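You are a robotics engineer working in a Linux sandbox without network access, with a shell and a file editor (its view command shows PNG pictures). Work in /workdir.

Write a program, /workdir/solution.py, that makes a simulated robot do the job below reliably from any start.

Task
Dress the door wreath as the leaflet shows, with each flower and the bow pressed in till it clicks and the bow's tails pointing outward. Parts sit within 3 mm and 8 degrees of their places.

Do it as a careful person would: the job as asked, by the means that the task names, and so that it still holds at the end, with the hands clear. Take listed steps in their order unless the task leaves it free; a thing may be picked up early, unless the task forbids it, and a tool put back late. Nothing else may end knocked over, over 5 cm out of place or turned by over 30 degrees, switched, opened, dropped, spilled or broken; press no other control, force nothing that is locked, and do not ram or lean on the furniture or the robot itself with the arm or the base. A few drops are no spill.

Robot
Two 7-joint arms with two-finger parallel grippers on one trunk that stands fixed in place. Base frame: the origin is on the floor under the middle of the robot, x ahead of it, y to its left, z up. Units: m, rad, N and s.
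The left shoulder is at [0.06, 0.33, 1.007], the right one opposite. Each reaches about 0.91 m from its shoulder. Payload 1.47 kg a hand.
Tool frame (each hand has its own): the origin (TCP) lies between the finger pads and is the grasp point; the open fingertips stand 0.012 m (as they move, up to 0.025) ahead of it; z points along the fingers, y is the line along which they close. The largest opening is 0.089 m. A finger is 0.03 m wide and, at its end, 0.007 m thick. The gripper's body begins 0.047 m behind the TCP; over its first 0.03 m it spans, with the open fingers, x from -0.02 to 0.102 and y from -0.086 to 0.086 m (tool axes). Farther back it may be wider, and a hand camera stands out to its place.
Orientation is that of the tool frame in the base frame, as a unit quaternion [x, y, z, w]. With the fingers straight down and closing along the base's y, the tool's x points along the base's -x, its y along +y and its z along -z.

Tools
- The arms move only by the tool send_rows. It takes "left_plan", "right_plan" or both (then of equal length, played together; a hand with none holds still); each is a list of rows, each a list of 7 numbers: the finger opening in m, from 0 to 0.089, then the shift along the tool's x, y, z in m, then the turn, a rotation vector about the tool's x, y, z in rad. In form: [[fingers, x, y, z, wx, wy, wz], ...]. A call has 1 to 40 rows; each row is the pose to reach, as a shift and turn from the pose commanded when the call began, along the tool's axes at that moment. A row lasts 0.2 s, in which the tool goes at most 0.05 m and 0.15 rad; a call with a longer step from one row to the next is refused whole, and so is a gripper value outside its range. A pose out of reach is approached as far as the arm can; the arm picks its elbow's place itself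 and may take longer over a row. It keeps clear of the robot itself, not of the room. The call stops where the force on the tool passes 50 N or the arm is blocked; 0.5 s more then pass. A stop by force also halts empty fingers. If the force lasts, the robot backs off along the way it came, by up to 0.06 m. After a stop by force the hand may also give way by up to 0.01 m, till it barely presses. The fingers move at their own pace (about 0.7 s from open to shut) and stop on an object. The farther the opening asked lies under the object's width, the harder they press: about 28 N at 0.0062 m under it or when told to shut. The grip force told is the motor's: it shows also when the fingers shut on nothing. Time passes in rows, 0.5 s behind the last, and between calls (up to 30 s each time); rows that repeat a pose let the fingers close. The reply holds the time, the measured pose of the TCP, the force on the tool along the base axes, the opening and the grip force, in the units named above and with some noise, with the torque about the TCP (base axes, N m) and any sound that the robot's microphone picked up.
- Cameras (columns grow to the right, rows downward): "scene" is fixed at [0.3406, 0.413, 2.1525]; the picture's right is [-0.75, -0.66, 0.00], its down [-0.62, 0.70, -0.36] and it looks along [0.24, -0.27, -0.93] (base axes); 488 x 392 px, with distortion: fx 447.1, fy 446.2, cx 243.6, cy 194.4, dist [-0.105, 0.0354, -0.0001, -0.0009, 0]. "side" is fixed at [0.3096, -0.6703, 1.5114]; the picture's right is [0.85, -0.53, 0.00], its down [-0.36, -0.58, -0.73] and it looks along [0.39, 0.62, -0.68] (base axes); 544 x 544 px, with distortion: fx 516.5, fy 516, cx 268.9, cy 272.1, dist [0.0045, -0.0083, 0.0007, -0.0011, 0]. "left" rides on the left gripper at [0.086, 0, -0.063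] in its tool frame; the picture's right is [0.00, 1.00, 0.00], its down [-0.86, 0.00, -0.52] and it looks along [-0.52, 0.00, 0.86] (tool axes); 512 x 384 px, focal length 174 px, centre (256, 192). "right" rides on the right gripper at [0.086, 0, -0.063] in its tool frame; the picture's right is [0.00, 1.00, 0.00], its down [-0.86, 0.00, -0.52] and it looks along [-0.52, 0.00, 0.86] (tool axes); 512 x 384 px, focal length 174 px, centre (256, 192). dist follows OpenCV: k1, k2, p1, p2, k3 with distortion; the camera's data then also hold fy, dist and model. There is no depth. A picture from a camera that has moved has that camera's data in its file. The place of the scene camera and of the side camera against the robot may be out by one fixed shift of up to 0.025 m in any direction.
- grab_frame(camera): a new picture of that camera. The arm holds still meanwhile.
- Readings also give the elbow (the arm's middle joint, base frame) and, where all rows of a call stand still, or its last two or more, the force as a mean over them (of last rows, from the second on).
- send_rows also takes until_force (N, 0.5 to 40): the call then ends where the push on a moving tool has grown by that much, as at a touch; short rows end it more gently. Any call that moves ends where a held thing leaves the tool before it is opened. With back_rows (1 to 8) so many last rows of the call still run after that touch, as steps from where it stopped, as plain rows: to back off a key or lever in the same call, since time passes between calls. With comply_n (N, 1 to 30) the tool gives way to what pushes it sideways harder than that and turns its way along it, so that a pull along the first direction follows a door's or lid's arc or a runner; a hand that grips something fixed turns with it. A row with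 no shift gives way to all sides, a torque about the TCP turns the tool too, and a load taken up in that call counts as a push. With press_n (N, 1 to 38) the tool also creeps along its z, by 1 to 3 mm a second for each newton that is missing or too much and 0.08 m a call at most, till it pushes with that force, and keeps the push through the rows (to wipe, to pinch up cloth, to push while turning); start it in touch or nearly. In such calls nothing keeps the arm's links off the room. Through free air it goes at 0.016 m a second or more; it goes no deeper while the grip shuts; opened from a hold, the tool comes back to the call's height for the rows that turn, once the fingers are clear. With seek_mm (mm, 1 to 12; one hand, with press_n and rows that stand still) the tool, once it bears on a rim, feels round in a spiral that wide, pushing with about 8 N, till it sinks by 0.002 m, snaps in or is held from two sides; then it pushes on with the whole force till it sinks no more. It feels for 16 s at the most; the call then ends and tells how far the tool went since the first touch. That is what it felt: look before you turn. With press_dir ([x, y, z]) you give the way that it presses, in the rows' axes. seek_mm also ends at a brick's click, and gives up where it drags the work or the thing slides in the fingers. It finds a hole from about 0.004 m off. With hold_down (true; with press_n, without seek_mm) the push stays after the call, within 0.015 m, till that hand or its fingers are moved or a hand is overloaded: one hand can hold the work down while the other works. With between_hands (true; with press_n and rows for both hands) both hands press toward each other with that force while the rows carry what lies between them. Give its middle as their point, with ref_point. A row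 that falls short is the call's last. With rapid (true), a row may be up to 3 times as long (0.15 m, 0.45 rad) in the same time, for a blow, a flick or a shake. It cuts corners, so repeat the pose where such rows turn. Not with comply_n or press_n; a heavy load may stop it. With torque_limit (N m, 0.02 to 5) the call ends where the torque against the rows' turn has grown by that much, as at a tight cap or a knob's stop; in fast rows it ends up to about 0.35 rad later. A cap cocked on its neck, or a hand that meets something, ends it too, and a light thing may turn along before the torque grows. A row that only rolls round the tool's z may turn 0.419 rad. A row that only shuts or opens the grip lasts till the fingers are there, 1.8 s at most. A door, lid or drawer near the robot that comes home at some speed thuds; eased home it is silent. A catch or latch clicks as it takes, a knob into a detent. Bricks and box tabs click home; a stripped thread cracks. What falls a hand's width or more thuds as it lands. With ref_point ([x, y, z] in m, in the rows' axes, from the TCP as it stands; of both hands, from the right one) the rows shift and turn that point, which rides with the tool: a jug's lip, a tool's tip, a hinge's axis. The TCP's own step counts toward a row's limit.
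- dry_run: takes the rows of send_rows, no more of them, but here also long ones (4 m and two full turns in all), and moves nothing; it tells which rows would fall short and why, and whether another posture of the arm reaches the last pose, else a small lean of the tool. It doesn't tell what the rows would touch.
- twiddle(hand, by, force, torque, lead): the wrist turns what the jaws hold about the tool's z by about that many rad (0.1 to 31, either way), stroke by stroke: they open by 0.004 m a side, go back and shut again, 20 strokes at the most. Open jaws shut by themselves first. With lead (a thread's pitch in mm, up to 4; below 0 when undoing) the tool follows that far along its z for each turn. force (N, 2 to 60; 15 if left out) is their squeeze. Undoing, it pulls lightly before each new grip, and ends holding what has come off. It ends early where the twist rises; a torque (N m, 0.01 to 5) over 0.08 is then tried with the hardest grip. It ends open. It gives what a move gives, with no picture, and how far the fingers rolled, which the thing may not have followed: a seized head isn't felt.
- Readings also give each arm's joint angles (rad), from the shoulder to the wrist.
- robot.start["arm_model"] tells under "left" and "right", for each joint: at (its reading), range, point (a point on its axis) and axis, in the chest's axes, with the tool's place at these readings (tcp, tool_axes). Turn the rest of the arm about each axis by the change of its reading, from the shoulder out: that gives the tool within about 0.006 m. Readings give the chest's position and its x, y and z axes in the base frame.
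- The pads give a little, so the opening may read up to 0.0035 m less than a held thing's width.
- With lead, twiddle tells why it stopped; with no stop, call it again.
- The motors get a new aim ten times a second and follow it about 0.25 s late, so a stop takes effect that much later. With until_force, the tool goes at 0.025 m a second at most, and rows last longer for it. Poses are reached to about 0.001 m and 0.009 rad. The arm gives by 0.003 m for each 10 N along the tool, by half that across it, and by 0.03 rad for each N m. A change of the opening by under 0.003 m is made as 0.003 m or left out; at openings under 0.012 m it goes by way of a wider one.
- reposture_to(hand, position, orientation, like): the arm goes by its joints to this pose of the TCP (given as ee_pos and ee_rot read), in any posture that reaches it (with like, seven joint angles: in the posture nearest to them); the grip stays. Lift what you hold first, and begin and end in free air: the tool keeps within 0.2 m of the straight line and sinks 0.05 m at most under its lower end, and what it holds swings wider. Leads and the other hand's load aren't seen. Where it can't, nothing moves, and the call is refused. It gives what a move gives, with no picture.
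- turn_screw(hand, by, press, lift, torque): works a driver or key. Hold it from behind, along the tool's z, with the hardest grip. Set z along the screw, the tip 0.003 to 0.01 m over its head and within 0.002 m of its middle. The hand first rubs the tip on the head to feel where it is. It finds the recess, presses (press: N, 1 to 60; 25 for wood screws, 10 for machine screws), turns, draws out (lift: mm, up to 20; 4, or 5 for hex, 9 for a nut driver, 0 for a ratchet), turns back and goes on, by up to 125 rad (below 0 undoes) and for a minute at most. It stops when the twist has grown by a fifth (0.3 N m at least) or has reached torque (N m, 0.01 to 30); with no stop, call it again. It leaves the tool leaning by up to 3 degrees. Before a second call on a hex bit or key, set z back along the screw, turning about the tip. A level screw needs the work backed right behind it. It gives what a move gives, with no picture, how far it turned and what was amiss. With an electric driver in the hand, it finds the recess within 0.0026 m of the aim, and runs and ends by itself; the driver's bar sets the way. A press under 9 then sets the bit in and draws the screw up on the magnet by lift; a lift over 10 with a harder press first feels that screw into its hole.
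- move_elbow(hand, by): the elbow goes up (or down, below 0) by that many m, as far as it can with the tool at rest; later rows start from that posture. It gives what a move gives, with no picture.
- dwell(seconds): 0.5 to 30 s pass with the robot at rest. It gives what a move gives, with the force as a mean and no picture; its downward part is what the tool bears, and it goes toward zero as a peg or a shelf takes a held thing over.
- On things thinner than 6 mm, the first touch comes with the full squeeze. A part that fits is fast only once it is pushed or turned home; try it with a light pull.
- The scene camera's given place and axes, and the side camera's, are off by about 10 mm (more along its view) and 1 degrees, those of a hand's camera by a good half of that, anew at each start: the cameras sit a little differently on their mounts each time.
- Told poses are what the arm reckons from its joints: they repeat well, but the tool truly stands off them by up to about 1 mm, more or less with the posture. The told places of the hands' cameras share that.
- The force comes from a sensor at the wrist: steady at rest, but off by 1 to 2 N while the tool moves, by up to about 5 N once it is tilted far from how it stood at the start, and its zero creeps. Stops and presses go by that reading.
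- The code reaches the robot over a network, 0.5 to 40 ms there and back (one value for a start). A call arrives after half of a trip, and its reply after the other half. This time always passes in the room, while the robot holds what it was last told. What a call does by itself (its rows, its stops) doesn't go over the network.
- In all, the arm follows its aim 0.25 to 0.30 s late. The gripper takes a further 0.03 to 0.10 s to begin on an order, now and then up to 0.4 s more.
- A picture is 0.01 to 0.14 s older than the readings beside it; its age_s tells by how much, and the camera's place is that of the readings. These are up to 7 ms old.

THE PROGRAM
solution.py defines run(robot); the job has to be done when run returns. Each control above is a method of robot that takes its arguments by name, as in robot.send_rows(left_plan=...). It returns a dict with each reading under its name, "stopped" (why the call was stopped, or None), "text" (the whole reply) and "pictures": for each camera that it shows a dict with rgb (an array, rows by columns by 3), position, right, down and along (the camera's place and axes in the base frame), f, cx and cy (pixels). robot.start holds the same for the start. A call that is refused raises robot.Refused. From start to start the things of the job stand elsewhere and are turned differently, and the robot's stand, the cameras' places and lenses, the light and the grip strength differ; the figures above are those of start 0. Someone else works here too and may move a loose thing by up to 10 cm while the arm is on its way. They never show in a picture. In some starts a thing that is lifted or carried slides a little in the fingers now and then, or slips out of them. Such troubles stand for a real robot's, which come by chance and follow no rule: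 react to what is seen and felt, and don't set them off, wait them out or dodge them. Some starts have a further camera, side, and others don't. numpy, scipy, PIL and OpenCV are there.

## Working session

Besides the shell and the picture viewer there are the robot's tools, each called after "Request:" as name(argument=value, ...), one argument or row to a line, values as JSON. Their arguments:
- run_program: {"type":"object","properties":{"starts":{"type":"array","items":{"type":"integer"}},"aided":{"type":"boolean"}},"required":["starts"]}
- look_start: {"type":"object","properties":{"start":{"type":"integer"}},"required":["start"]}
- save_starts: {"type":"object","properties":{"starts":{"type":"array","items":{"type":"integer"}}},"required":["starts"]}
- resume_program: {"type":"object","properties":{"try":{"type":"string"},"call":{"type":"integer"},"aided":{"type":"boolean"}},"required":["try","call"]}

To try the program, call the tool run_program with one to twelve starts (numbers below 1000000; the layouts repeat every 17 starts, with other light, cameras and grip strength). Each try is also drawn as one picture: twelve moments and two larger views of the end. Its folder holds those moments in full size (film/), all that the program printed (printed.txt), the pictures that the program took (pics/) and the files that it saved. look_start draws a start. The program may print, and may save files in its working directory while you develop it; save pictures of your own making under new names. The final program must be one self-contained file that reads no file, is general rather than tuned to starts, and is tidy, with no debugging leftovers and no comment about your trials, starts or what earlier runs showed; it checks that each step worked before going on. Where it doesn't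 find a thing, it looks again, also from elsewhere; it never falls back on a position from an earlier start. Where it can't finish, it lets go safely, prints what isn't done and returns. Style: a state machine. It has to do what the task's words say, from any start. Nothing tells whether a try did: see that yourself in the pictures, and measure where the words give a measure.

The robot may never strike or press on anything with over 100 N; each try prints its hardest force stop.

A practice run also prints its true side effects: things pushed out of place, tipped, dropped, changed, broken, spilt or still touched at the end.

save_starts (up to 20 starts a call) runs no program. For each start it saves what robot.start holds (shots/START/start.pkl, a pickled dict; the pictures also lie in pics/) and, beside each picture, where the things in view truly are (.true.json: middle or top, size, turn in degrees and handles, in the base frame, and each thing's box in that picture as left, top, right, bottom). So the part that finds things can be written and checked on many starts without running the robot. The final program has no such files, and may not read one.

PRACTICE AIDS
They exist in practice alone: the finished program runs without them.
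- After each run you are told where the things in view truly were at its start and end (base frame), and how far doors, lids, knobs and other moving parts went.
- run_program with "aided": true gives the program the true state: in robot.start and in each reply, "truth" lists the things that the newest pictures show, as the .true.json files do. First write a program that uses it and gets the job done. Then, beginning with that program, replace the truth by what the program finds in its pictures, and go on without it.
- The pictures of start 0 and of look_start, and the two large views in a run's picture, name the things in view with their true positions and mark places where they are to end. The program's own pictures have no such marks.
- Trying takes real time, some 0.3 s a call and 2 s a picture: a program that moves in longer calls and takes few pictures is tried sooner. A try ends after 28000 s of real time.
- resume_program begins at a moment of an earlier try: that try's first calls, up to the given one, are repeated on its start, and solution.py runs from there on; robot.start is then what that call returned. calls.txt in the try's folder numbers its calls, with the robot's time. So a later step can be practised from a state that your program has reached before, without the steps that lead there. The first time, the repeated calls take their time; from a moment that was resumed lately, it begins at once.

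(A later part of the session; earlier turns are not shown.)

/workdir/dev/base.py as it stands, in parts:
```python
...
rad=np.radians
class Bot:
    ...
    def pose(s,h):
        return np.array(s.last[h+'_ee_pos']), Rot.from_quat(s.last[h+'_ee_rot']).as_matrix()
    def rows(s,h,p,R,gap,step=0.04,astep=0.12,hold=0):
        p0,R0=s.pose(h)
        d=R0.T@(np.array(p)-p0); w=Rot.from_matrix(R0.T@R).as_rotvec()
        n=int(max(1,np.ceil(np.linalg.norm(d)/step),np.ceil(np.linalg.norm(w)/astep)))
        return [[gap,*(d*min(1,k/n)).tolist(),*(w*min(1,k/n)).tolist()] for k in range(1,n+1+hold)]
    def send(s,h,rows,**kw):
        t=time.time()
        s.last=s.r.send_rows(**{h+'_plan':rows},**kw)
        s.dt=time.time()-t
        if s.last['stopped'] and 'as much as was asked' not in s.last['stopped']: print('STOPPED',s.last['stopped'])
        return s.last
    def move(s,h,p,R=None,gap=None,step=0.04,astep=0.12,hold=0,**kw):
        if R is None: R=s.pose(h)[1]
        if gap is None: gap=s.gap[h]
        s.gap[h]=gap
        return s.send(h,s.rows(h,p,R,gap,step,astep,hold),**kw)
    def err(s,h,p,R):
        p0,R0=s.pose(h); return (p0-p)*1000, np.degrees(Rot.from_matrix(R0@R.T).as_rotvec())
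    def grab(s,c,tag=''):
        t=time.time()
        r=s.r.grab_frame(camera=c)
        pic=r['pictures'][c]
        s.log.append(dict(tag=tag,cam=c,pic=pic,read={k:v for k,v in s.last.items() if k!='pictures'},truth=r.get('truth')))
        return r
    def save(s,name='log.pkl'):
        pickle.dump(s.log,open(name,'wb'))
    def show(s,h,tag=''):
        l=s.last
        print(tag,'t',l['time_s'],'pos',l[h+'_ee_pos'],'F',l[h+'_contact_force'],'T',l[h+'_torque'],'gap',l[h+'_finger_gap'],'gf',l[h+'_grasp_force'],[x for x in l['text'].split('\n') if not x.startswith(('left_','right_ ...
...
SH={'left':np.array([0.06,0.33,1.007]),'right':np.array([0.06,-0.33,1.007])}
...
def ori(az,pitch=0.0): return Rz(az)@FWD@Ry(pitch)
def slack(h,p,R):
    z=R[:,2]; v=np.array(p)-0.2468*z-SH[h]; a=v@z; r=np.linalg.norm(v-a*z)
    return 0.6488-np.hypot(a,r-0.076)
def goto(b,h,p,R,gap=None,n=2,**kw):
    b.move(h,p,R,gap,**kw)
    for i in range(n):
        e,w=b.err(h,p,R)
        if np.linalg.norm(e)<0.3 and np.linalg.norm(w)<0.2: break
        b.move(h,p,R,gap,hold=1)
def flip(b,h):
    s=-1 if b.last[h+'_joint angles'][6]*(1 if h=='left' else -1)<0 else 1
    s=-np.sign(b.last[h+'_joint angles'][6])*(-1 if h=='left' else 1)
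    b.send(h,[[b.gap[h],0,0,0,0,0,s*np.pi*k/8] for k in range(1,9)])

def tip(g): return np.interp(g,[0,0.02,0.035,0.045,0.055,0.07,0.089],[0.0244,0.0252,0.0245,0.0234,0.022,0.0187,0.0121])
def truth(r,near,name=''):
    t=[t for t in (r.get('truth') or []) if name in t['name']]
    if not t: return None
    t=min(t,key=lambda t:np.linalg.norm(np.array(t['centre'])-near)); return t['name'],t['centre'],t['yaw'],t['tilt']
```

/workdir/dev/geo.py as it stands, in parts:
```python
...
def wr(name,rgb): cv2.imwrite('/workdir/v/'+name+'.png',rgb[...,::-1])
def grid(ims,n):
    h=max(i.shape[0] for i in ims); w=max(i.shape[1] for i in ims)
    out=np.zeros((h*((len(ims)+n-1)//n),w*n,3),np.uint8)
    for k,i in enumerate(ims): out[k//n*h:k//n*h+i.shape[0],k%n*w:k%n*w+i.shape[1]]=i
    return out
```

```bash
cd /workdir; sed -e 's/; the commanded pose now lies.*got//' -e 's/(left hand): the force on the tool changed by as much as was asked//' runs/006_start0/printed.txt | cut -c1-200; cd dev;  python3 -c "
from geo import *
L=pickle.load(open('../runs/006_start0/log.pkl','rb'))
wr('a',grid([l['pic']['rgb'] for l in L[1:] if l['cam']=='left'],4))"
```

```text
collar grip t 16.9 pos [0.744, 0.3952, 0.7691] F [0.1, -0.4, 0.1] T [0.06, 0.02, 0.01] gap 0.0203 gf 28.0 []
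('leaf collar', [0.745, 0.395, 0.837], -174.0, 0) [0.7446 0.3955 0.8603]
  z t 30.4 pos [0.6103, 0.1497, 0.802] F [0.4, -0.4, 0.5] T [0.07, 0.06, 0.0] gap 0.0203 gf 27.5 []
  z t 31.3 pos [0.6107, 0.1496, 0.8006] F [-0.8, 0.0, 3.5] T [-0.01, 0.07, 0.0] gap 0.0203 gf 28.2 []
  z t 33.0 pos [0.6106, 0.1493, 0.7985] F [0.5, -0.2, 0.5] T [-0.01, 0.03, 0.01] gap 0.0203 gf 27.9 []
  z t 34.0 pos [0.6106, 0.1493, 0.7966] F [0.3, -0.1, 0.4] T [-0.01, 0.01, 0.0] gap 0.0203 gf 28.6 []
  z t 34.9 pos [0.6108, 0.1493, 0.7945] F [0.2, -0.1, 0.2] T [0.02, 0.03, 0.0] gap 0.0203 gf 27.4 []
  z t 35.8 pos [0.6107, 0.1493, 0.7925] F [0.7, 0.2, 0.2] T [-0.03, 0.1, 0.01] gap 0.0203 gf 27.8 []
  z t 36.8 pos [0.6106, 0.1493, 0.7912] F [0.2, -0.2, 0.0] T [0.02, 0.02, 0.01] gap 0.0203 gf 28.0 []
  z t 38.5 pos [0.6109, 0.1493, 0.7896] F [-0.9, -0.1, 4.3] T [0.07, 0.1, 0.02] gap 0.0203 gf 28.6 []
  z t 39.4 pos [0.6109, 0.1494, 0.7896] F [-1.3, -0.5, 7.5] T [0.03, 0.1, 0.02] gap 0.0203 gf 27.9 []
('leaf collar', [0.611, 0.149, 0.766], -140.0, 0) [0.6109 0.1494 0.7896]
('leaf collar', [0.611, 0.149, 0.766], -140.0, 0)
gerbera grip t 56.4 pos [0.6523, 0.5369, 0.7839] F [-0.5, -0.6, 2.8] T [0.05, 0.04, 0.0] gap 0.0473 gf 23.9 ['heard: crack']
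('red paper gerbera', [0.653, 0.538, 0.834], 166.0, 1) [0.6525 0.5379 0.8595]
('red paper gerbera', [0.61, 0.149, 0.835], -179.0, 1) [0.6096 0.1496 0.8606]
  z t 68.7 pos [0.61, 0.1497, 0.8161] F [0.8, -0.3, 0.7] T [0.04, 0.12, 0.01] gap 0.0473 gf 23.8 []
  z t 69.6 pos [0.6101, 0.1497, 0.815] F [0.5, -0.2, 0.1] T [0.04, 0.07, 0.01] gap 0.0473 gf 23.5 []
  z t 70.5 pos [0.6104, 0.1496, 0.813] F [0.8, 0.2, 0.7] T [-0.04, 0.02, 0.01] gap 0.0473 gf 23.8 []
  z t 71.5 pos [0.6106, 0.1497, 0.8119] F [0.5, -0.2, 0.3] T [-0.02, 0.0, 0.01] gap 0.0473 gf 23.8 []
  z t 72.4 pos [0.6106, 0.1497, 0.81] F [0.5, -0.1, 0.5] T [-0.03, 0.01, 0.01] gap 0.0473 gf 24.0 []
  z t 73.3 pos [0.6104, 0.1495, 0.809] F [0.6, -0.4, 0.6] T [0.03, 0.06, 0.01] gap 0.0473 gf 23.8 []
  z t 74.3 pos [0.6105, 0.1497, 0.8071] F [1.2, -1.0, 0.8] T [0.05, 0.1, 0.0] gap 0.0473 gf 23.9 []
  z t 75.2 pos [0.6108, 0.1498, 0.8061] F [1.0, -0.7, 0.8] T [0.05, 0.09, 0.01] gap 0.0473 gf 23.7 []
  z t 76.1 pos [0.6104, 0.1498, 0.8042] F [0.9, -0.8, 0.3] T [-0.02, 0.02, 0.01] gap 0.0473 gf 23.8 []
  z t 77.1 pos [0.6105, 0.1495, 0.8031] F [0.9, -0.3, 0.3] T [-0.05, 0.05, 0.01] gap 0.0473 gf 23.8 []
  z t 78.0 pos [0.6104, 0.1498, 0.8011] F [2.2, -1.6, 0.3] T [-0.06, -0.02, 0.01] gap 0.0484 gf 26.3 []
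  z t 78.9 pos [0.6105, 0.1495, 0.8001] F [1.2, -0.6, 0.5] T [-0.06, 0.01, 0.0] gap 0.0484 gf 26.9 []
  z t 79.9 pos [0.6104, 0.1496, 0.7981] F [2.4, -1.6, 0.8] T [-0.03, -0.01, 0.01] gap 0.0484 gf 27.6 []
  z t 80.8 pos [0.6103, 0.1496, 0.7969] F [2.4, -1.5, 1.7] T [-0.02, 0.01, 0.01] gap 0.0484 gf 27.0 []
  z t 81.7 pos [0.6106, 0.1496, 0.7966] F [0.6, -0.4, 4.1] T [-0.04, 0.1, 0.01] gap 0.0484 gf 27.3 []
  z t 82.7 pos [0.6105, 0.1497, 0.7958] F [1.4, -1.7, 4.4] T [0.07, 0.15, 0.02] gap 0.0484 gf 28.0 ['heard: snap']
  z t 83.6 pos [0.6105, 0.1497, 0.7958] F [-0.1, -1.4, 7.5] T [0.07, 0.19, 0.02] gap 0.0484 gf 27.1 []
  z t 84.5 pos [0.6106, 0.1497, 0.7958] F [-0.8, -1.5, 9.3] T [0.12, 0.25, 0.03] gap 0.0484 gf 27.3 []
  z t 85.5 pos [0.6106, 0.1497, 0.7958] F [-3.1, -1.5, 12.9] T [0.18, 0.24, 0.03] gap 0.0484 gf 27.2 []
  z t 86.4 pos [0.6107, 0.1497, 0.7957] F [-3.9, -1.2, 14.8] T [0.15, 0.25, 0.02] gap 0.0484 gf 27.2 []
  z t 87.3 pos [0.6109, 0.1497, 0.7956] F [-4.9, -1.0, 16.5] T [0.13, 0.22, 0.01] gap 0.0484 gf 27.2 []
('red paper gerbera', [0.611, 0.149, 0.77], -179.0, 0) [0.6109 0.1497 0.7956]
pull t 88.9 pos [0.6109, 0.1498, 0.7955] F [-1.3, -1.7, 11.1] T [0.18, 0.27, 0.05] gap 0.0484 gf 27.5 []
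('red paper gerbera', [0.611, 0.149, 0.77], -179.0, 0)
daisy grip t 103.6 pos [0.6363, 0.3505, 0.7882] F [0.3, 0.2, 2.2] T [0.02, 0.06, 0.03] gap 0.0408 gf 22.9 []
('white paper daisy', [0.636, 0.35, 0.833], -90.0, 1) [0.6356 0.3498 0.8594]
off [-0.0001  0.001 ] t 116.4 pos [0.664, 0.1709, 0.8099] F [1.2, -1.2, 0.9] T [-0.01, 0.06, 0.01] gap 0.0408 gf 22.9 ["stopped in row 10 "]
off [-0.0002  0.002 ] t 122.4 pos [0.6647, 0.1721, 0.811] F [0.2, -0.6, 0.9] T [-0.06, 0.03, 0.01] gap 0.0408 gf 23.3 ["stopped in row 10 "]
off [-0.0004  0.003 ] t 128.2 pos [0.6636, 0.1737, 0.8117] F [0.7, -0.1, 1.1] T [0.03, 0.09, 0.01] gap 0.0408 gf 22.9 ["stopped in row 9 "]
off [ 0.0001 -0.001 ] t 135.0 pos [0.6638, 0.169, 0.8056] F [1.4, 0.5, 1.0] T [-0.01, 0.08, 0.01] gap 0.0408 gf 22.9 []
off [ 0.0002 -0.002 ] t 141.5 pos [0.664, 0.1685, 0.8089] F [-0.3, 0.1, 0.6] T [0.03, 0.04, 0.01] gap 0.0408 gf 23.2 ["stopped in row 11 "]
off [ 0.0004 -0.003 ] t 147.3 pos [0.6645, 0.1675, 0.8104] F [0.6, 0.7, 0.8] T [0.0, 0.09, 0.01] gap 0.0408 gf 23.3 ["stopped in row 9 "]
off [-0.  0.] t 154.0 pos [0.6635, 0.1696, 0.8051] F [0.4, 0.0, 0.7] T [-0.01, 0.04, 0.01] gap 0.0408 gf 22.7 []
in t 160.9 pos [0.6643, 0.17, 0.7931] F [0.4, -0.2, 1.4] T [0.01, 0.07, 0.01] gap 0.0416 gf 25.8 ["stopped in row 26 "]
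('white paper daisy', [0.664, 0.17, 0.767], -83.0, 1)
('white paper daisy', [0.664, 0.17, 0.767], -83.0, 0)
touch t 174.2 pos [0.665, 0.1701, 0.8093] F [0.6, -0.4, 1.3] T [0.06, 0.07, 0.01] gap 0.0 gf 22.0 ["stopped in row 23 "]
  z t 177.8 pos [0.6649, 0.1699, 0.8094] F [0.4, -0.1, 2.6] T [0.0, 0.05, 0.01] gap 0.0 gf 22.3 []
  z t 178.7 pos [0.6647, 0.1701, 0.8093] F [0.5, -0.6, 4.1] T [0.0, 0.04, 0.01] gap 0.0 gf 22.1 []
  z t 179.6 pos [0.6652, 0.1701, 0.8092] F [-0.4, 0.0, 5.8] T [0.01, 0.09, 0.0] gap 0.0 gf 22.6 []
  z t 180.6 pos [0.6647, 0.1704, 0.808] F [-1.3, -0.1, 6.3] T [0.02, 0.11, 0.01] gap 0.0 gf 22.0 ['heard: snap']
  z t 181.5 pos [0.6647, 0.1704, 0.808] F [-2.6, 0.1, 8.1] T [0.02, 0.14, 0.01] gap 0.0 gf 22.2 []
  z t 182.4 pos [0.6647, 0.1704, 0.808] F [-3.4, 0.3, 9.6] T [0.01, 0.18, 0.01] gap 0.0 gf 22.0 []
  z t 183.4 pos [0.6647, 0.1704, 0.808] F [-4.4, 0.2, 11.3] T [0.05, 0.2, 0.01] gap 0.0 gf 21.7 []
  z t 184.3 pos [0.6648, 0.1704, 0.808] F [-5.4, 0.5, 13.1] T [0.02, 0.23, 0.0] gap 0.0 gf 21.7 []
  z t 185.2 pos [0.6649, 0.1704, 0.808] F [-6.0, 0.3, 14.3] T [0.07, 0.26, 0.0] gap 0.0 gf 22.2 []
  z t 186.2 pos [0.6651, 0.1704, 0.808] F [-6.8, 0.4, 15.9] T [0.06, 0.26, -0.01] gap 0.0 gf 21.8 []
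  z t 187.1 pos [0.665, 0.1704, 0.8079] F [-6.4, 1.3, 17.3] T [0.06, 0.27, -0.02] gap 0.0 gf 22.3 []
  z t 188.0 pos [0.6651, 0.1704, 0.8079] F [-7.4, 1.2, 18.8] T [0.09, 0.26, -0.02] gap 0.0 gf 22.2 []
  z t 188.9 pos [0.6651, 0.1704, 0.8079] F [-8.1, 1.2, 20.2] T [0.1, 0.33, -0.03] gap 0.0 gf 21.9 []
  z t 189.9 pos [0.6651, 0.1704, 0.8079] F [-9.2, 1.3, 22.2] T [0.1, 0.32, -0.03] gap 0.0 gf 21.9 []
  z t 190.8 pos [0.6651, 0.1704, 0.8079] F [-8.2, 0.5, 22.9] T [0.1, 0.32, -0.01] gap 0.0 gf 22.2 []
  z t 191.8 pos [0.6651, 0.1704, 0.8079] F [-9.1, 0.7, 24.5] T [0.1, 0.33, -0.01] gap 0.0 gf 21.7 []
  z t 192.7 pos [0.6652, 0.1704, 0.8079] F [-10.0, 0.8, 26.0] T [0.09, 0.36, -0.02] gap 0.0 gf 21.8 []
  z t 193.6 pos [0.6652, 0.1704, 0.8079] F [-11.0, 0.8, 27.9] T [0.11, 0.38, -0.02] gap 0.0 gf 22.2 []
  z t 194.6 pos [0.6652, 0.1704, 0.8078] F [-12.0, 0.9, 29.4] T [0.13, 0.38, -0.03] gap 0.0 gf 21.9 []
('white paper daisy', [0.665, 0.17, 0.766], -83.0, 0) [0.6652 0.1704 0.8078]
('white paper daisy', [0.665, 0.17, 0.766], -83.0, 0)
```

```bash
cd /workdir && cat > dev/e5.py <<'E'
def run(robot):
    b=Bot(robot)
    flip(b,'left'); flip(b,'right')
    goto(b,'left',[0.45,0.35,0.95],ori(0)); goto(b,'right',[0.45,-0.35,0.95],ori(0))
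    T={}
    for t in robot.start['truth']: T[tuple(t['centre'])]=t
    done={}
    W={'gerbera':0.052,'daisy':0.044,'rose':0.036,'bow':0.06}
    for t in T.values():
        kind=t['name'].split()[-1]; c=np.array(t['centre']); h='left' if c[1]>0 else 'right'
        if kind not in W or t['tilt']>1 or done.get(kind,0)>=1: continue
        if np.hypot(*(c-SH[h])[:2])>0.70: continue
        done[kind]=done.get(kind,0)+1
        w=W[kind]; az=0
        if kind=='bow': az=(t['yaw']+90+90)%180-90
        R=ori(rad(az)); g=w+0.012; z=t['foot_top_z'][0]+0.021+tip(w)
        goto(b,h,[*c[:2],0.88],R,g); goto(b,h,[*c[:2],z],R,g); p0=b.pose(h)[0]
        out=[]
        b.move(h,p0,R,0.0,hold=0) if 0 else None
        for g in np.arange(w+0.002,w-0.02,-0.0031):
            r=b.send(h,[[g,0,0,0,0,0,0]]*4); b.gap[h]=g
            out.append('%.1f>%.1f:%.1f%s'%(g*1000,r[h+'_finger_gap']*1000,r[h+'_grasp_force'],'*' if 'heard' in r['text'] else ''))
        print(kind,h,t['foot_top_z'][0],' '.join(out))
        b.move(h,p0,R,w+0.012,hold=3); goto(b,h,[*c[:2],0.9],R)
    for h in('left','right'):
        r=b.send(h,[[0,0,0,0,0,0,0]]*6); print(h,'shut',r[h+'_grasp_force'])
E
cat dev/base.py dev/e5.py > solution.py
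```

```text
(no output)
```

Request:
run_program(
  starts=[0,5,7,11,16,26],
  aided=true,
)

```text
start 0: the program ran to its end; ended at 85 s after 63 calls; force stops 0; side effects: none; picture: runs/007_start0/film.png
truly, at the start (base frame, m): leaf collar middle [0.744, 0.395, 0.745], turned -174.0 degrees; leaf collar middle [0.805, 0.279, 0.745], turned 67.0 degrees; leaf collar middle [0.745, -0.165, 0.745], turned -26.0 degrees; leaf collar middle [0.745, -0.265, 0.745], turned 4.0 degrees; blue ribbon bow middle [0.857, -0.39, 0.759], turned -55.0 degrees; purple paper rose middle [0.495, -0.254, 0.752], turned -128.0 degrees; red paper gerbera middle [0.653, 0.537, 0.758], turned 166.0 degrees; white paper daisy middle [0.636, 0.35, 0.762], turned -90.0 degrees; pink paper rose middle [0.636, -0.322, 0.766], turned -90.0 degrees; yellow paper gerbera middle [0.688, -0.474, 0.758], turned -115.0 degrees; white paper daisy middle [0.512, 0.248, 0.758], turned 43.0 degrees; white paper daisy middle [0.636, -0.178, 0.762], turned -90.0 degrees; yellow paper gerbera middle [0.86, 0.48, 0.758], turned 69.0 degrees; pink paper rose middle [0.591, 0.24, 0.766], turned 72.0 degrees; white paper daisy middle [0.517, -0.145, 0.758], turned 72.0 degrees; red paper gerbera middle [0.556, -0.376, 0.758], turned -77.0 degrees
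truly, at the end (base frame, m): leaf collar middle [0.744, 0.395, 0.745], turned -174.0 degrees; leaf collar middle [0.805, 0.279, 0.745], turned 67.0 degrees; leaf collar middle [0.745, -0.165, 0.745], turned -26.0 degrees; leaf collar middle [0.745, -0.265, 0.745], turned 4.0 degrees; blue ribbon bow middle [0.857, -0.39, 0.759], turned -55.0 degrees; purple paper rose middle [0.495, -0.254, 0.752], turned -128.0 degrees; red paper gerbera middle [0.653, 0.537, 0.758], turned 166.0 degrees; white paper daisy middle [0.636, 0.35, 0.762], turned -90.0 degrees; pink paper rose middle [0.636, -0.322, 0.766], turned -90.0 degrees; yellow paper gerbera middle [0.688, -0.474, 0.758], turned -115.0 degrees; white paper daisy middle [0.512, 0.248, 0.758], turned 43.0 degrees; white paper daisy middle [0.636, -0.178, 0.762], turned -90.0 degrees; yellow paper gerbera middle [0.86, 0.48, 0.758], turned 69.0 degrees; pink paper rose middle [0.591, 0.24, 0.766], turned 72.0 degrees; white paper daisy middle [0.517, -0.145, 0.758], turned 72.0 degrees; red paper gerbera middle [0.556, -0.376, 0.758], turned -77.0 degrees
STOPPED stopped in row 4 (left hand): the held thing left the tool; the commanded pose is now the measured one
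gerbera left 0.74 54.0>54.1:0.0 50.9>51.5:1.0 47.8>50.7:9.6 44.7>50.4:16.4 41.6>48.4:22.3 38.5>48.4:22.7 35.4>48.4:22.4 32.3>48.4:21.9
daisy left 0.744 46.0>46.0:0.0 42.9>43.7:0.8 39.8>42.9:8.6 36.7>42.4:17.1 33.6>40.8:22.7 30.5>40.8:22.8 27.4>40.8:22.8 24.3>40.8:23.2
rose right 0.744 38.0>37.7:0.1 34.9>35.1:0.8 31.8>34.3:10.1 28.7>34.1:15.7 25.6>32.5:22.2 22.5>32.5:22.7 19.4>32.5:23.0 16.3>32.5:22.3
left shut 22.3
right shut 21.7

start 5: the program ran to its end; ended at 85 s after 64 calls; force stops 0; side effects: dw gerbera broken; picture: runs/007_start5/film.png
truly, at the start (base frame, m): leaf collar middle [0.843, 0.272, 0.745], turned 160.0 degrees; leaf collar middle [0.875, 0.158, 0.745], turned -170.0 degrees; leaf collar middle [0.739, -0.286, 0.745], turned -7.0 degrees; leaf collar middle [0.731, -0.403, 0.745], turned -171.0 degrees; blue ribbon bow middle [0.848, -0.34, 0.763], turned -94.0 degrees; purple paper rose middle [0.536, -0.493, 0.752], turned -21.0 degrees; red paper gerbera middle [0.56, 0.322, 0.762], turned -90.0 degrees; white paper daisy middle [0.573, 0.42, 0.758], turned -159.0 degrees; pink paper rose middle [0.636, -0.422, 0.766], turned -90.0 degrees; yellow paper gerbera middle [0.515, -0.408, 0.758], turned 178.0 degrees; white paper daisy middle [0.513, 0.184, 0.758], turned 170.0 degrees; white paper daisy middle [0.636, -0.278, 0.762], turned -90.0 degrees; yellow paper gerbera middle [0.683, 0.238, 0.758], turned 126.0 degrees; pink paper rose middle [0.786, 0.425, 0.752], turned 8.0 degrees; white paper daisy middle [0.511, -0.268, 0.758], turned 56.0 degrees; red paper gerbera middle [0.7, -0.502, 0.758], turned 40.0 degrees
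truly, at the end (base frame, m): leaf collar middle [0.843, 0.272, 0.745], turned 160.0 degrees; leaf collar middle [0.875, 0.158, 0.745], turned -170.0 degrees; leaf collar middle [0.739, -0.286, 0.745], turned -7.0 degrees; leaf collar middle [0.731, -0.403, 0.745], turned -171.0 degrees; blue ribbon bow middle [0.848, -0.34, 0.763], turned -94.0 degrees; purple paper rose middle [0.536, -0.493, 0.752], turned -21.0 degrees; red paper gerbera middle [0.56, 0.322, 0.762], turned -90.0 degrees; white paper daisy middle [0.573, 0.42, 0.758], turned -159.0 degrees; pink paper rose middle [0.636, -0.423, 0.766], turned -90.0 degrees; yellow paper gerbera middle [0.515, -0.408, 0.758], turned 178.0 degrees; white paper daisy middle [0.513, 0.184, 0.758], turned 170.0 degrees; white paper daisy middle [0.636, -0.278, 0.762], turned -90.0 degrees; yellow paper gerbera middle [0.683, 0.238, 0.758], turned 126.0 degrees; pink paper rose middle [0.786, 0.425, 0.752], turned 8.0 degrees; white paper daisy middle [0.511, -0.268, 0.758], turned 56.0 degrees; red paper gerbera middle [0.7, -0.502, 0.758], turned 40.0 degrees
gerbera left 0.744 54.0>53.9:0.1 50.9>52.1:1.3 47.8>51.2:7.5 44.7>50.8:15.2 41.6>48.7:15.8 38.5>47.1:23.1* 35.4>47.1:23.0 32.3>47.1:23.0
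daisy left 0.74 46.0>45.9:0.0 42.9>43.1:0.1 39.8>42.8:5.0 36.7>41.8:14.4 33.6>41.8:20.9 30.5>41.5:25.9 27.4>41.5:25.8 24.3>41.5:26.1
rose right 0.744 38.0>38.4:0.0 34.9>35.3:0.1 31.8>34.7:6.9 28.7>34.4:12.7 25.6>34.4:20.8 22.5>33.5:25.5 19.4>33.5:25.9 16.3>33.5:25.2
left shut 22.4
right shut 20.7

start 7: the program ran to its end; ended at 84 s after 63 calls; force stops 0; side effects: none; picture: runs/007_start7/film.png
truly, at the start (base frame, m): leaf collar middle [0.737, 0.412, 0.745], turned 151.0 degrees; leaf collar middle [0.792, 0.275, 0.745], turned 29.0 degrees; leaf collar middle [0.745, -0.165, 0.745], turned -26.0 degrees; leaf collar middle [0.754, -0.275, 0.745], turned 2.0 degrees; blue ribbon bow middle [0.937, -0.237, 0.759], turned 89.0 degrees; purple paper rose middle [0.568, -0.245, 0.766], turned -88.0 degrees; red paper gerbera middle [0.554, 0.518, 0.758], turned 24.0 degrees; white paper daisy middle [0.636, 0.35, 0.762], turned -90.0 degrees; pink paper rose middle [0.617, -0.392, 0.752], turned -170.0 degrees; yellow paper gerbera middle [0.57, -0.317, 0.762], turned -88.0 degrees; white paper daisy middle [0.56, 0.278, 0.762], turned -90.0 degrees; white paper daisy middle [0.641, -0.171, 0.762], turned -88.0 degrees; yellow paper gerbera middle [0.637, 0.469, 0.758], turned 106.0 degrees; pink paper rose middle [0.487, 0.357, 0.75], turned -173.0 degrees; white paper daisy middle [0.517, -0.182, 0.753], turned 106.0 degrees; red paper gerbera middle [0.705, -0.464, 0.758], turned -170.0 degrees
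truly, at the end (base frame, m): leaf collar middle [0.737, 0.412, 0.745], turned 151.0 degrees; leaf collar middle [0.792, 0.275, 0.745], turned 29.0 degrees; leaf collar middle [0.745, -0.165, 0.745], turned -26.0 degrees; leaf collar middle [0.754, -0.275, 0.745], turned 2.0 degrees; blue ribbon bow middle [0.937, -0.237, 0.759], turned 89.0 degrees; purple paper rose middle [0.568, -0.246, 0.766], turned -88.0 degrees; red paper gerbera middle [0.554, 0.517, 0.758], turned 24.0 degrees; white paper daisy middle [0.637, 0.349, 0.762], turned -90.0 degrees; pink paper rose middle [0.617, -0.392, 0.752], turned -170.0 degrees; yellow paper gerbera middle [0.57, -0.317, 0.762], turned -88.0 degrees; white paper daisy middle [0.56, 0.278, 0.762], turned -90.0 degrees; white paper daisy middle [0.641, -0.171, 0.762], turned -88.0 degrees; yellow paper gerbera middle [0.637, 0.469, 0.758], turned 106.0 degrees; pink paper rose middle [0.487, 0.357, 0.75], turned -173.0 degrees; white paper daisy middle [0.517, -0.182, 0.753], turned 106.0 degrees; red paper gerbera middle [0.705, -0.464, 0.758], turned -170.0 degrees
rose right 0.744 38.0>38.0:0.1 34.9>35.3:0.1 31.8>34.9:4.0 28.7>34.4:12.3 25.6>34.4:18.1 22.5>33.2:21.6 19.4>33.2:21.2 16.3>33.2:21.0
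gerbera left 0.74 54.0>54.0:0.1 50.9>51.2:0.0 47.8>50.8:4.6 44.7>50.0:12.3 41.6>50.0:18.8 38.5>48.7:21.1 35.4>48.7:21.3 32.3>48.7:21.0
daisy left 0.744 46.0>45.6:0.1 42.9>43.3:1.4 39.8>42.8:6.8 36.7>42.8:12.9 33.6>42.4:18.8 30.5>42.0:23.4 27.4>42.0:22.2 24.3>42.0:22.1
left shut 19.5
right shut 19.3

start 11: the program ran to its end; ended at 108 s after 82 calls; force stops 0; side effects: none; picture: runs/007_start11/film.png
truly, at the start (base frame, m): leaf collar middle [0.736, 0.39, 0.745], turned 91.0 degrees; leaf collar middle [0.747, 0.276, 0.745], turned -85.0 degrees; leaf collar middle [0.825, -0.174, 0.745], turned -3.0 degrees; leaf collar middle [0.852, -0.359, 0.745], turned -43.0 degrees; blue ribbon bow middle [0.559, -0.421, 0.759], turned 24.0 degrees; purple paper rose middle [0.564, -0.236, 0.766], turned -87.0 degrees; red paper gerbera middle [0.505, 0.458, 0.758], turned 119.0 degrees; white paper daisy middle [0.636, 0.35, 0.762], turned -90.0 degrees; pink paper rose middle [0.848, -0.267, 0.752], turned 1.0 degrees; yellow paper gerbera middle [0.521, -0.307, 0.758], turned 36.0 degrees; white paper daisy middle [0.485, 0.32, 0.758], turned -31.0 degrees; white paper daisy middle [0.636, -0.16, 0.762], turned -87.0 degrees; yellow paper gerbera middle [0.625, 0.502, 0.758], turned -105.0 degrees; pink paper rose middle [0.759, 0.519, 0.752], turned 75.0 degrees; white paper daisy middle [0.511, -0.177, 0.758], turned 35.0 degrees; red paper gerbera middle [0.651, -0.43, 0.758], turned 72.0 degrees
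truly, at the end (base frame, m): leaf collar middle [0.736, 0.39, 0.745], turned 91.0 degrees; leaf collar middle [0.747, 0.276, 0.745], turned -85.0 degrees; leaf collar middle [0.825, -0.174, 0.745], turned -3.0 degrees; leaf collar middle [0.852, -0.359, 0.745], turned -43.0 degrees; blue ribbon bow middle [0.56, -0.421, 0.759], turned 24.0 degrees; purple paper rose middle [0.564, -0.235, 0.766], turned -87.0 degrees; red paper gerbera middle [0.505, 0.458, 0.758], turned 119.0 degrees; white paper daisy middle [0.636, 0.35, 0.762], turned -90.0 degrees; pink paper rose middle [0.848, -0.267, 0.752], turned 1.0 degrees; yellow paper gerbera middle [0.521, -0.307, 0.758], turned 36.0 degrees; white paper daisy middle [0.485, 0.32, 0.758], turned -31.0 degrees; white paper daisy middle [0.636, -0.16, 0.762], turned -87.0 degrees; yellow paper gerbera middle [0.625, 0.502, 0.758], turned -105.0 degrees; pink paper rose middle [0.759, 0.519, 0.752], turned 75.0 degrees; white paper daisy middle [0.511, -0.177, 0.758], turned 35.0 degrees; red paper gerbera middle [0.651, -0.43, 0.758], turned 72.0 degrees
bow right 0.74 62.0>62.1:0.1 58.9>59.7:1.1 55.8>58.8:7.0 52.7>58.5:17.0 49.6>56.8:17.6 46.5>55.3:23.7 43.4>55.3:23.5 40.3>55.3:23.5
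rose right 0.744 38.0>38.1:0.0 34.9>35.2:0.2 31.8>34.8:6.9 28.7>34.3:14.9 25.6>33.7:24.5 22.5>33.7:24.6 19.4>33.7:24.1 16.3>33.7:24.1
gerbera left 0.74 54.0>54.1:0.1 50.9>52.0:1.0 47.8>51.2:10.4 44.7>50.8:14.9 41.6>49.1:22.9 38.5>49.1:23.2 35.4>49.1:22.9 32.3>49.1:22.9
daisy left 0.744 46.0>46.1:0.0 42.9>43.5:1.1 39.8>42.8:7.9 36.7>42.3:17.2 33.6>41.7:24.7 30.5>41.7:24.2 27.4>41.7:25.2 24.3>41.7:25.2
left shut 23.1
right shut 21.1

start 16: the program ran to its end; ended at 86 s after 64 calls; force stops 0; side effects: dw gerbera broken; picture: runs/007_start16/film.png
truly, at the start (base frame, m): leaf collar middle [0.891, 0.399, 0.745], turned -107.0 degrees; leaf collar middle [0.818, 0.284, 0.745], turned 103.0 degrees; leaf collar middle [0.745, -0.165, 0.745], turned -26.0 degrees; leaf collar middle [0.741, -0.272, 0.745], turned 9.0 degrees; blue ribbon bow middle [0.609, -0.436, 0.759], turned -152.0 degrees; purple paper rose middle [0.529, -0.426, 0.752], turned -104.0 degrees; red paper gerbera middle [0.533, 0.371, 0.758], turned -61.0 degrees; white paper daisy middle [0.627, 0.513, 0.758], turned 85.0 degrees; pink paper rose middle [0.848, -0.212, 0.752], turned -92.0 degrees; yellow paper gerbera middle [0.564, -0.309, 0.762], turned -89.0 degrees; white paper daisy middle [0.58, 0.273, 0.762], turned -88.0 degrees; white paper daisy middle [0.761, -0.474, 0.758], turned 47.0 degrees; yellow paper gerbera middle [0.652, 0.419, 0.762], turned -88.0 degrees; pink paper rose middle [0.529, 0.501, 0.752], turned -171.0 degrees; white paper daisy middle [0.509, -0.215, 0.758], turned 74.0 degrees; red paper gerbera middle [0.643, -0.355, 0.758], turned 127.0 degrees
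truly, at the end (base frame, m): leaf collar middle [0.891, 0.399, 0.745], turned -107.0 degrees; leaf collar middle [0.818, 0.284, 0.745], turned 103.0 degrees; leaf collar middle [0.745, -0.165, 0.745], turned -26.0 degrees; leaf collar middle [0.741, -0.272, 0.745], turned 9.0 degrees; blue ribbon bow middle [0.609, -0.437, 0.759], turned -152.0 degrees; purple paper rose middle [0.529, -0.426, 0.752], turned -104.0 degrees; red paper gerbera middle [0.533, 0.37, 0.758], turned -60.0 degrees; white paper daisy middle [0.628, 0.513, 0.758], turned 85.0 degrees; pink paper rose middle [0.848, -0.212, 0.752], turned -92.0 degrees; yellow paper gerbera middle [0.564, -0.309, 0.762], turned -89.0 degrees; white paper daisy middle [0.58, 0.273, 0.762], turned -88.0 degrees; white paper daisy middle [0.761, -0.474, 0.758], turned 47.0 degrees; yellow paper gerbera middle [0.652, 0.419, 0.762], turned -88.0 degrees; pink paper rose middle [0.529, 0.501, 0.752], turned -171.0 degrees; white paper daisy middle [0.509, -0.215, 0.758], turned 74.0 degrees; red paper gerbera middle [0.643, -0.355, 0.758], turned 127.0 degrees
bow right 0.74 62.0>62.0:0.0 58.9>59.5:1.6 55.8>58.7:10.0 52.7>58.5:16.8 49.6>56.8:22.8 46.5>56.8:23.0 43.4>56.8:22.7 40.3>56.8:22.5
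STOPPED stopped in row 4 (left hand): the held thing left the tool; the commanded pose is now the measured one
gerbera left 0.74 54.0>52.0:6.6 50.9>51.5:3.6 47.8>50.8:10.8 44.7>50.5:16.4 41.6>48.5:21.9 38.5>47.3:24.6* 35.4>47.3:24.4 32.3>47.3:24.0
daisy left 0.74 46.0>46.0:0.1 42.9>43.2:0.3 39.8>42.8:9.6 36.7>42.5:16.8 33.6>41.5:24.6 30.5>41.5:25.6 27.4>41.5:24.8 24.3>41.5:25.0
left shut 21.5
right shut 22.8

start 26: the program ran to its end; ended at 85 s after 64 calls; force stops 0; side effects: dw bow broken; dw gerbera broken; picture: runs/007_start26/film.png
truly, at the start (base frame, m): leaf collar middle [0.74, 0.375, 0.745], turned -171.0 degrees; leaf collar middle [0.811, 0.244, 0.745], turned -3.0 degrees; leaf collar middle [0.745, -0.215, 0.745], turned -26.0 degrees; leaf collar middle [0.864, -0.25, 0.745], turned 15.0 degrees; blue ribbon bow middle [0.633, -0.495, 0.759], turned 83.0 degrees; purple paper rose middle [0.542, -0.457, 0.752], turned 160.0 degrees; red paper gerbera middle [0.56, 0.372, 0.762], turned -90.0 degrees; white paper daisy middle [0.849, 0.407, 0.758], turned -70.0 degrees; pink paper rose middle [0.821, -0.525, 0.752], turned -47.0 degrees; yellow paper gerbera middle [0.56, -0.372, 0.762], turned -90.0 degrees; white paper daisy middle [0.567, 0.501, 0.758], turned -45.0 degrees; white paper daisy middle [0.636, -0.228, 0.762], turned -90.0 degrees; yellow paper gerbera middle [0.74, 0.462, 0.758], turned 96.0 degrees; pink paper rose middle [0.508, 0.215, 0.752], turned -93.0 degrees; white paper daisy middle [0.523, -0.201, 0.762], turned -117.0 degrees; red paper gerbera middle [0.636, -0.3, 0.762], turned -90.0 degrees
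truly, at the end (base frame, m): leaf collar middle [0.74, 0.375, 0.745], turned -171.0 degrees; leaf collar middle [0.811, 0.244, 0.745], turned -3.0 degrees; leaf collar middle [0.745, -0.215, 0.745], turned -26.0 degrees; leaf collar middle [0.864, -0.25, 0.745], turned 15.0 degrees; blue ribbon bow middle [0.633, -0.496, 0.759], turned 83.0 degrees; purple paper rose middle [0.542, -0.457, 0.752], turned 160.0 degrees; red paper gerbera middle [0.56, 0.372, 0.762], turned -90.0 degrees; white paper daisy middle [0.849, 0.407, 0.758], turned -70.0 degrees; pink paper rose middle [0.821, -0.525, 0.752], turned -47.0 degrees; yellow paper gerbera middle [0.56, -0.372, 0.762], turned -90.0 degrees; white paper daisy middle [0.567, 0.501, 0.758], turned -46.0 degrees; white paper daisy middle [0.636, -0.228, 0.762], turned -90.0 degrees; yellow paper gerbera middle [0.74, 0.462, 0.758], turned 96.0 degrees; pink paper rose middle [0.508, 0.215, 0.752], turned -93.0 degrees; white paper daisy middle [0.523, -0.201, 0.762], turned -117.0 degrees; red paper gerbera middle [0.636, -0.3, 0.762], turned -90.0 degrees
bow right 0.74 62.0>61.9:0.1 58.9>59.6:1.4 55.8>58.8:9.4 52.7>58.4:14.9 49.6>56.1:16.4 46.5>54.4:21.5* 43.4>54.4:21.5 40.3>54.4:21.9
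gerbera left 0.744 54.0>54.0:0.0 50.9>52.1:2.0 47.8>51.2:10.3 44.7>50.0:13.7 41.6>47.7:16.4* 38.5>45.6:21.7 35.4>45.6:21.4 32.3>45.6:20.7
daisy left 0.74 46.0>46.4:0.1 42.9>43.3:0.1 39.8>42.8:7.8 36.7>42.4:17.4 33.6>41.6:23.9 30.5>41.6:24.5 27.4>41.6:24.2 24.3>41.6:24.4
left shut 21.7
right shut 20.7
```

```bash
cd /workdir
cat > dev/e6.py <<'E'
def run(robot):
    b=Bot(robot); h='right'
    flip(b,'left'); flip(b,'right')
    goto(b,'left',[0.45,0.35,0.95],ori(0)); goto(b,'right',[0.45,-0.35,0.95],ori(0))
    c=np.array([0.559,-0.421,0.772])
    for d,az,pit in [(0.13,0,31),(0.11,60,31),(0.12,-70,0),(0.12,100,0)]:
        R=ori(rad(az),rad(pit)); cam=c-R@np.array([-0.4,0,0.916])*d; p=cam-R@np.array([0.086,0,-0.063]); p[2]=max(p[2],0.81)
        goto(b,h,p,R); b.grab(h,'bow')
    def squeeze(g0,g1):
        out=[]
        for g in np.arange(g0,g1,-0.0031):
            r=b.send(h,[[g,0,0,0,0,0,0]]*3); b.gap[h]=g
            out.append('%.1f>%.1f:%.1f%s'%(g*1000,r[h+'_finger_gap']*1000,r[h+'_grasp_force'],'*' if 'heard' in r['text'] else ''))
            if r[h+'_grasp_force']>6: break
        print(' '.join(out[-3:]))
    R=ori(rad(24)); goto(b,h,[*c[:2],0.84],R,0.075); goto(b,h,[*c[:2],0.783],R); squeeze(0.064,0.04); r=b.grab(h,'bowgrip'); print(truth(r,c,'bow'))
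    p0=b.pose(h)[0]
    goto(b,h,[*c[:2],0.9],R)
    Ro=ori(rad(-70),rad(62)); S=np.array([0.56,-0.05,0.88]); 
    goto(b,'left',S-Ro[:,2]*0.14-Ro@np.array([0.086,0,-0.063]),Ro,0.0); print(b.last['left_joint angles'],b.last['left_elbow'])
    for az,dz in [(20,0),(65,0),(110,0),(-25,0),(-70,0),(20,0.03)]:
        goto(b,h,S+[0,0,0.04+dz],ori(rad(az))); b.grab('left','bowside')
    b.grab('scene')
    goto(b,h,[*c[:2],0.9],R); goto(b,'left',[0.45,0.35,0.95],ori(0))
    goto(b,h,p0+[0,0,0.02],R); b.move(h,p0+[0,0,-0.002],R,step=0.002,until_force=2); b.move(h,b.pose(h)[0],R,0.075,hold=3)
    goto(b,h,[*c[:2],0.84],R); r=b.grab(h,'x'); print(truth(r,c,'bow'))
    R=ori(rad(24+90)); goto(b,h,[*c[:2],0.84],R,0.075); goto(b,h,[*c[:2],0.785],R); squeeze(0.07,0.005); r=b.grab(h,'bowgrip2'); print(truth(r,c,'bow'))
    b.move(h,b.pose(h)[0],R,0.075,hold=3); goto(b,h,[*c[:2],0.9],R)
    # reach
    for d,pit,z in [(0.71,0,0.81),(0.85,40,0.81),(0.87,50,0.81),(0.878,55,0.81),(0.885,60,0.81),(0.89,60,0.81)]:
        p=np.array([0.06+d*np.cos(-0.2),-0.33+d*np.sin(-0.2),z]); R=ori(-0.2,rad(pit))
        dr=robot.dry_run(right_plan=b.rows(h,p,R,0.03))
        goto(b,h,p,R,0.03); print(round(slack(h,p,R),4),b.err(h,p,R),b.last['right_joint angles'],dr['text'][:300])
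    print(dr.keys())
    goto(b,h,[0.45,-0.35,0.95],ori(0))
    # wreath: friction drag on a socket top, then a push
    h='left'; C=np.array([0.679,0.051]); R=ori(0)
    goto(b,h,[0.62,0.05,0.9],ori(0,rad(20)),0.0); b.grab(h,'w')
    def arc(a0,a1,z,r=0.12,**kw):
        p0,R0=b.pose(h); P=lambda a:np.array([C[0]+r*np.cos(a),C[1]+r*np.sin(a),0])
        n=int(abs(a1-a0)/0.04)+1
        b.send(h,[[0,*(R0.T@(P(a)-P(a0))).tolist(),0,0,0] for a in np.linspace(a0,a1,n+1)[1:]],**kw); b.show(h,'arc')
    goto(b,h,[0.559,0.051,0.81],R); b.move(h,[0.559,0.051,0.78],R,step=0.002,until_force=2); b.show(h,'top')
    b.send(h,[[0,0,0,0.0015,0,0,0]]*2); b.show(h,'press')
    arc(np.pi,np.pi-0.25,0); arc(np.pi-0.25,np.pi-0.5,0)
    b.move(h,b.pose(h)[0]+[0,0,0.04]); goto(b,h,[0.62,0.05,0.9],ori(0,rad(20))); b.grab(h,'w')
    b.save()
E
cat dev/base.py dev/e6.py > solution.py
```

```text
(no output)
```

Request:
run_program(
  starts=[11],
  aided=true,
)

```text
start 11: the program ran to its end; ended at 178 s after 143 calls; force stops 0; side effects: none; picture: runs/008_start11/film.png
truly, at the start (base frame, m): leaf collar middle [0.736, 0.39, 0.745], turned 91.0 degrees; leaf collar middle [0.747, 0.276, 0.745], turned -85.0 degrees; leaf collar middle [0.825, -0.174, 0.745], turned -3.0 degrees; leaf collar middle [0.852, -0.359, 0.745], turned -43.0 degrees; blue ribbon bow middle [0.559, -0.421, 0.759], turned 24.0 degrees; purple paper rose middle [0.564, -0.236, 0.766], turned -87.0 degrees; red paper gerbera middle [0.505, 0.458, 0.758], turned 119.0 degrees; white paper daisy middle [0.636, 0.35, 0.762], turned -90.0 degrees; pink paper rose middle [0.848, -0.267, 0.752], turned 1.0 degrees; yellow paper gerbera middle [0.521, -0.307, 0.758], turned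 36.0 degrees; white paper daisy middle [0.485, 0.32, 0.758], turned -31.0 degrees; white paper daisy middle [0.636, -0.16, 0.762], turned -87.0 degrees; yellow paper gerbera middle [0.625, 0.502, 0.758], turned -105.0 degrees; pink paper rose middle [0.759, 0.519, 0.752], turned 75.0 degrees; white paper daisy middle [0.511, -0.177, 0.758], turned 35.0 degrees; red paper gerbera middle [0.651, -0.43, 0.758], turned 72.0 degrees
truly, at the end (base frame, m): leaf collar middle [0.736, 0.39, 0.745], turned 91.0 degrees; leaf collar middle [0.747, 0.276, 0.745], turned -85.0 degrees; leaf collar middle [0.825, -0.174, 0.745], turned -3.0 degrees; leaf collar middle [0.852, -0.359, 0.745], turned -43.0 degrees; blue ribbon bow middle [0.562, -0.429, 0.75], turned 21.0 degrees; purple paper rose middle [0.564, -0.236, 0.766], turned -87.0 degrees; red paper gerbera middle [0.505, 0.458, 0.758], turned 119.0 degrees; white paper daisy middle [0.636, 0.35, 0.762], turned -90.0 degrees; pink paper rose middle [0.848, -0.267, 0.752], turned 1.0 degrees; yellow paper gerbera middle [0.521, -0.307, 0.758], turned 36.0 degrees; white paper daisy middle [0.485, 0.32, 0.758], turned -31.0 degrees; white paper daisy middle [0.636, -0.16, 0.762], turned -87.0 degrees; yellow paper gerbera middle [0.625, 0.502, 0.758], turned -105.0 degrees; pink paper rose middle [0.759, 0.519, 0.752], turned 75.0 degrees; white paper daisy middle [0.511, -0.177, 0.758], turned 35.0 degrees; red paper gerbera middle [0.651, -0.43, 0.758], turned 72.0 degrees
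48.5>47.9:0.0 45.4>46.4:2.9 42.3>45.6:10.9
('blue ribbon bow', [0.558, -0.418, 0.759], 24.0, 1)
[0.792, 0.347, -0.504, 2.316, 1.937, 0.956, -2.517] [0.1782, 0.2459, 1.267]
('blue ribbon bow', [0.561, -0.429, 0.75], 21.0, 33)
60.7>61.2:0.0 57.6>59.7:5.8 54.5>59.2:14.1
('blue ribbon bow', [0.562, -0.429, 0.751], 21.0, 33)
0.0128 (array([ 0.1527, -0.1448,  0.3   ]), array([ 0.2166, -0.1369,  0.095 ])) [0.073, 1.199, -0.721, 0.771, 0.688, 1.34, -0.222] every row is in reach
0.0131 (array([ 0.1434, -0.3311, -0.3   ]), array([ 0.044 ,  0.5018, -0.2739])) [0.056, 1.379, -0.67, 0.712, 0.946, 0.534, -0.349] every row is in reach
0.0094 (array([-0.0579, -0.2577,  1.    ]), array([-0.491 , -0.1445, -0.2863])) [0.028, 1.457, -0.597, 0.642, 1.014, 0.304, -0.442] every row is in reach
0.0057 (array([-0.5985,  0.3317,  0.3   ]), array([ 0.0258, -0.0372,  0.222 ])) [-0.012, 1.524, -0.546, 0.541, 1.037, 0.222, -0.49] every row is in reach
0.0004 (array([0.2411, 0.8224, 0.    ]), array([-0.1102, -0.1786,  0.1409])) [-0.155, 1.618, -0.14, 0.389, 0.314, 0.089, -0.171] every row is in reach
-0.0045 (array([-4.5593,  1.1157,  0.2   ]), array([-0.0685, -0.1828,  0.2967])) [-0.188, 1.621, -0.035, 0.38, 0.093, 0.089, -0.059] right hand would fall short: row 1 (row 1: the arm is stretched; short by 0.005 m and 0.0 rad; no clear posture reaches the last pose from here)
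dict_keys(['stopped', 'text', 'right hand would fall short', 'truth', 'pictures'])
top t 167.9 pos [0.5592, 0.0506, 0.792] F [0.0, -0.4, 0.8] T [0.04, -0.02, 0.0] gap 0.0 gf 22.4 ["stopped in row 12 (left hand): the force on the tool changed by as much as was asked; the commanded pose now lies on the row's line, as far along as the tool got"]
press t 168.8 pos [0.5592, 0.0506, 0.792] F [-0.6, 0.1, 2.8] T [0.04, 0.0, 0.01] gap 0.0 gf 21.7 []
arc t 170.9 pos [0.5627, 0.0807, 0.7902] F [-0.2, -0.2, 0.1] T [0.03, -0.02, 0.0] gap 0.0 gf 22.7 []
arc t 172.9 pos [0.5737, 0.1075, 0.7921] F [-0.8, -2.2, 3.6] T [0.01, 0.01, 0.0] gap 0.0 gf 21.9 []
```

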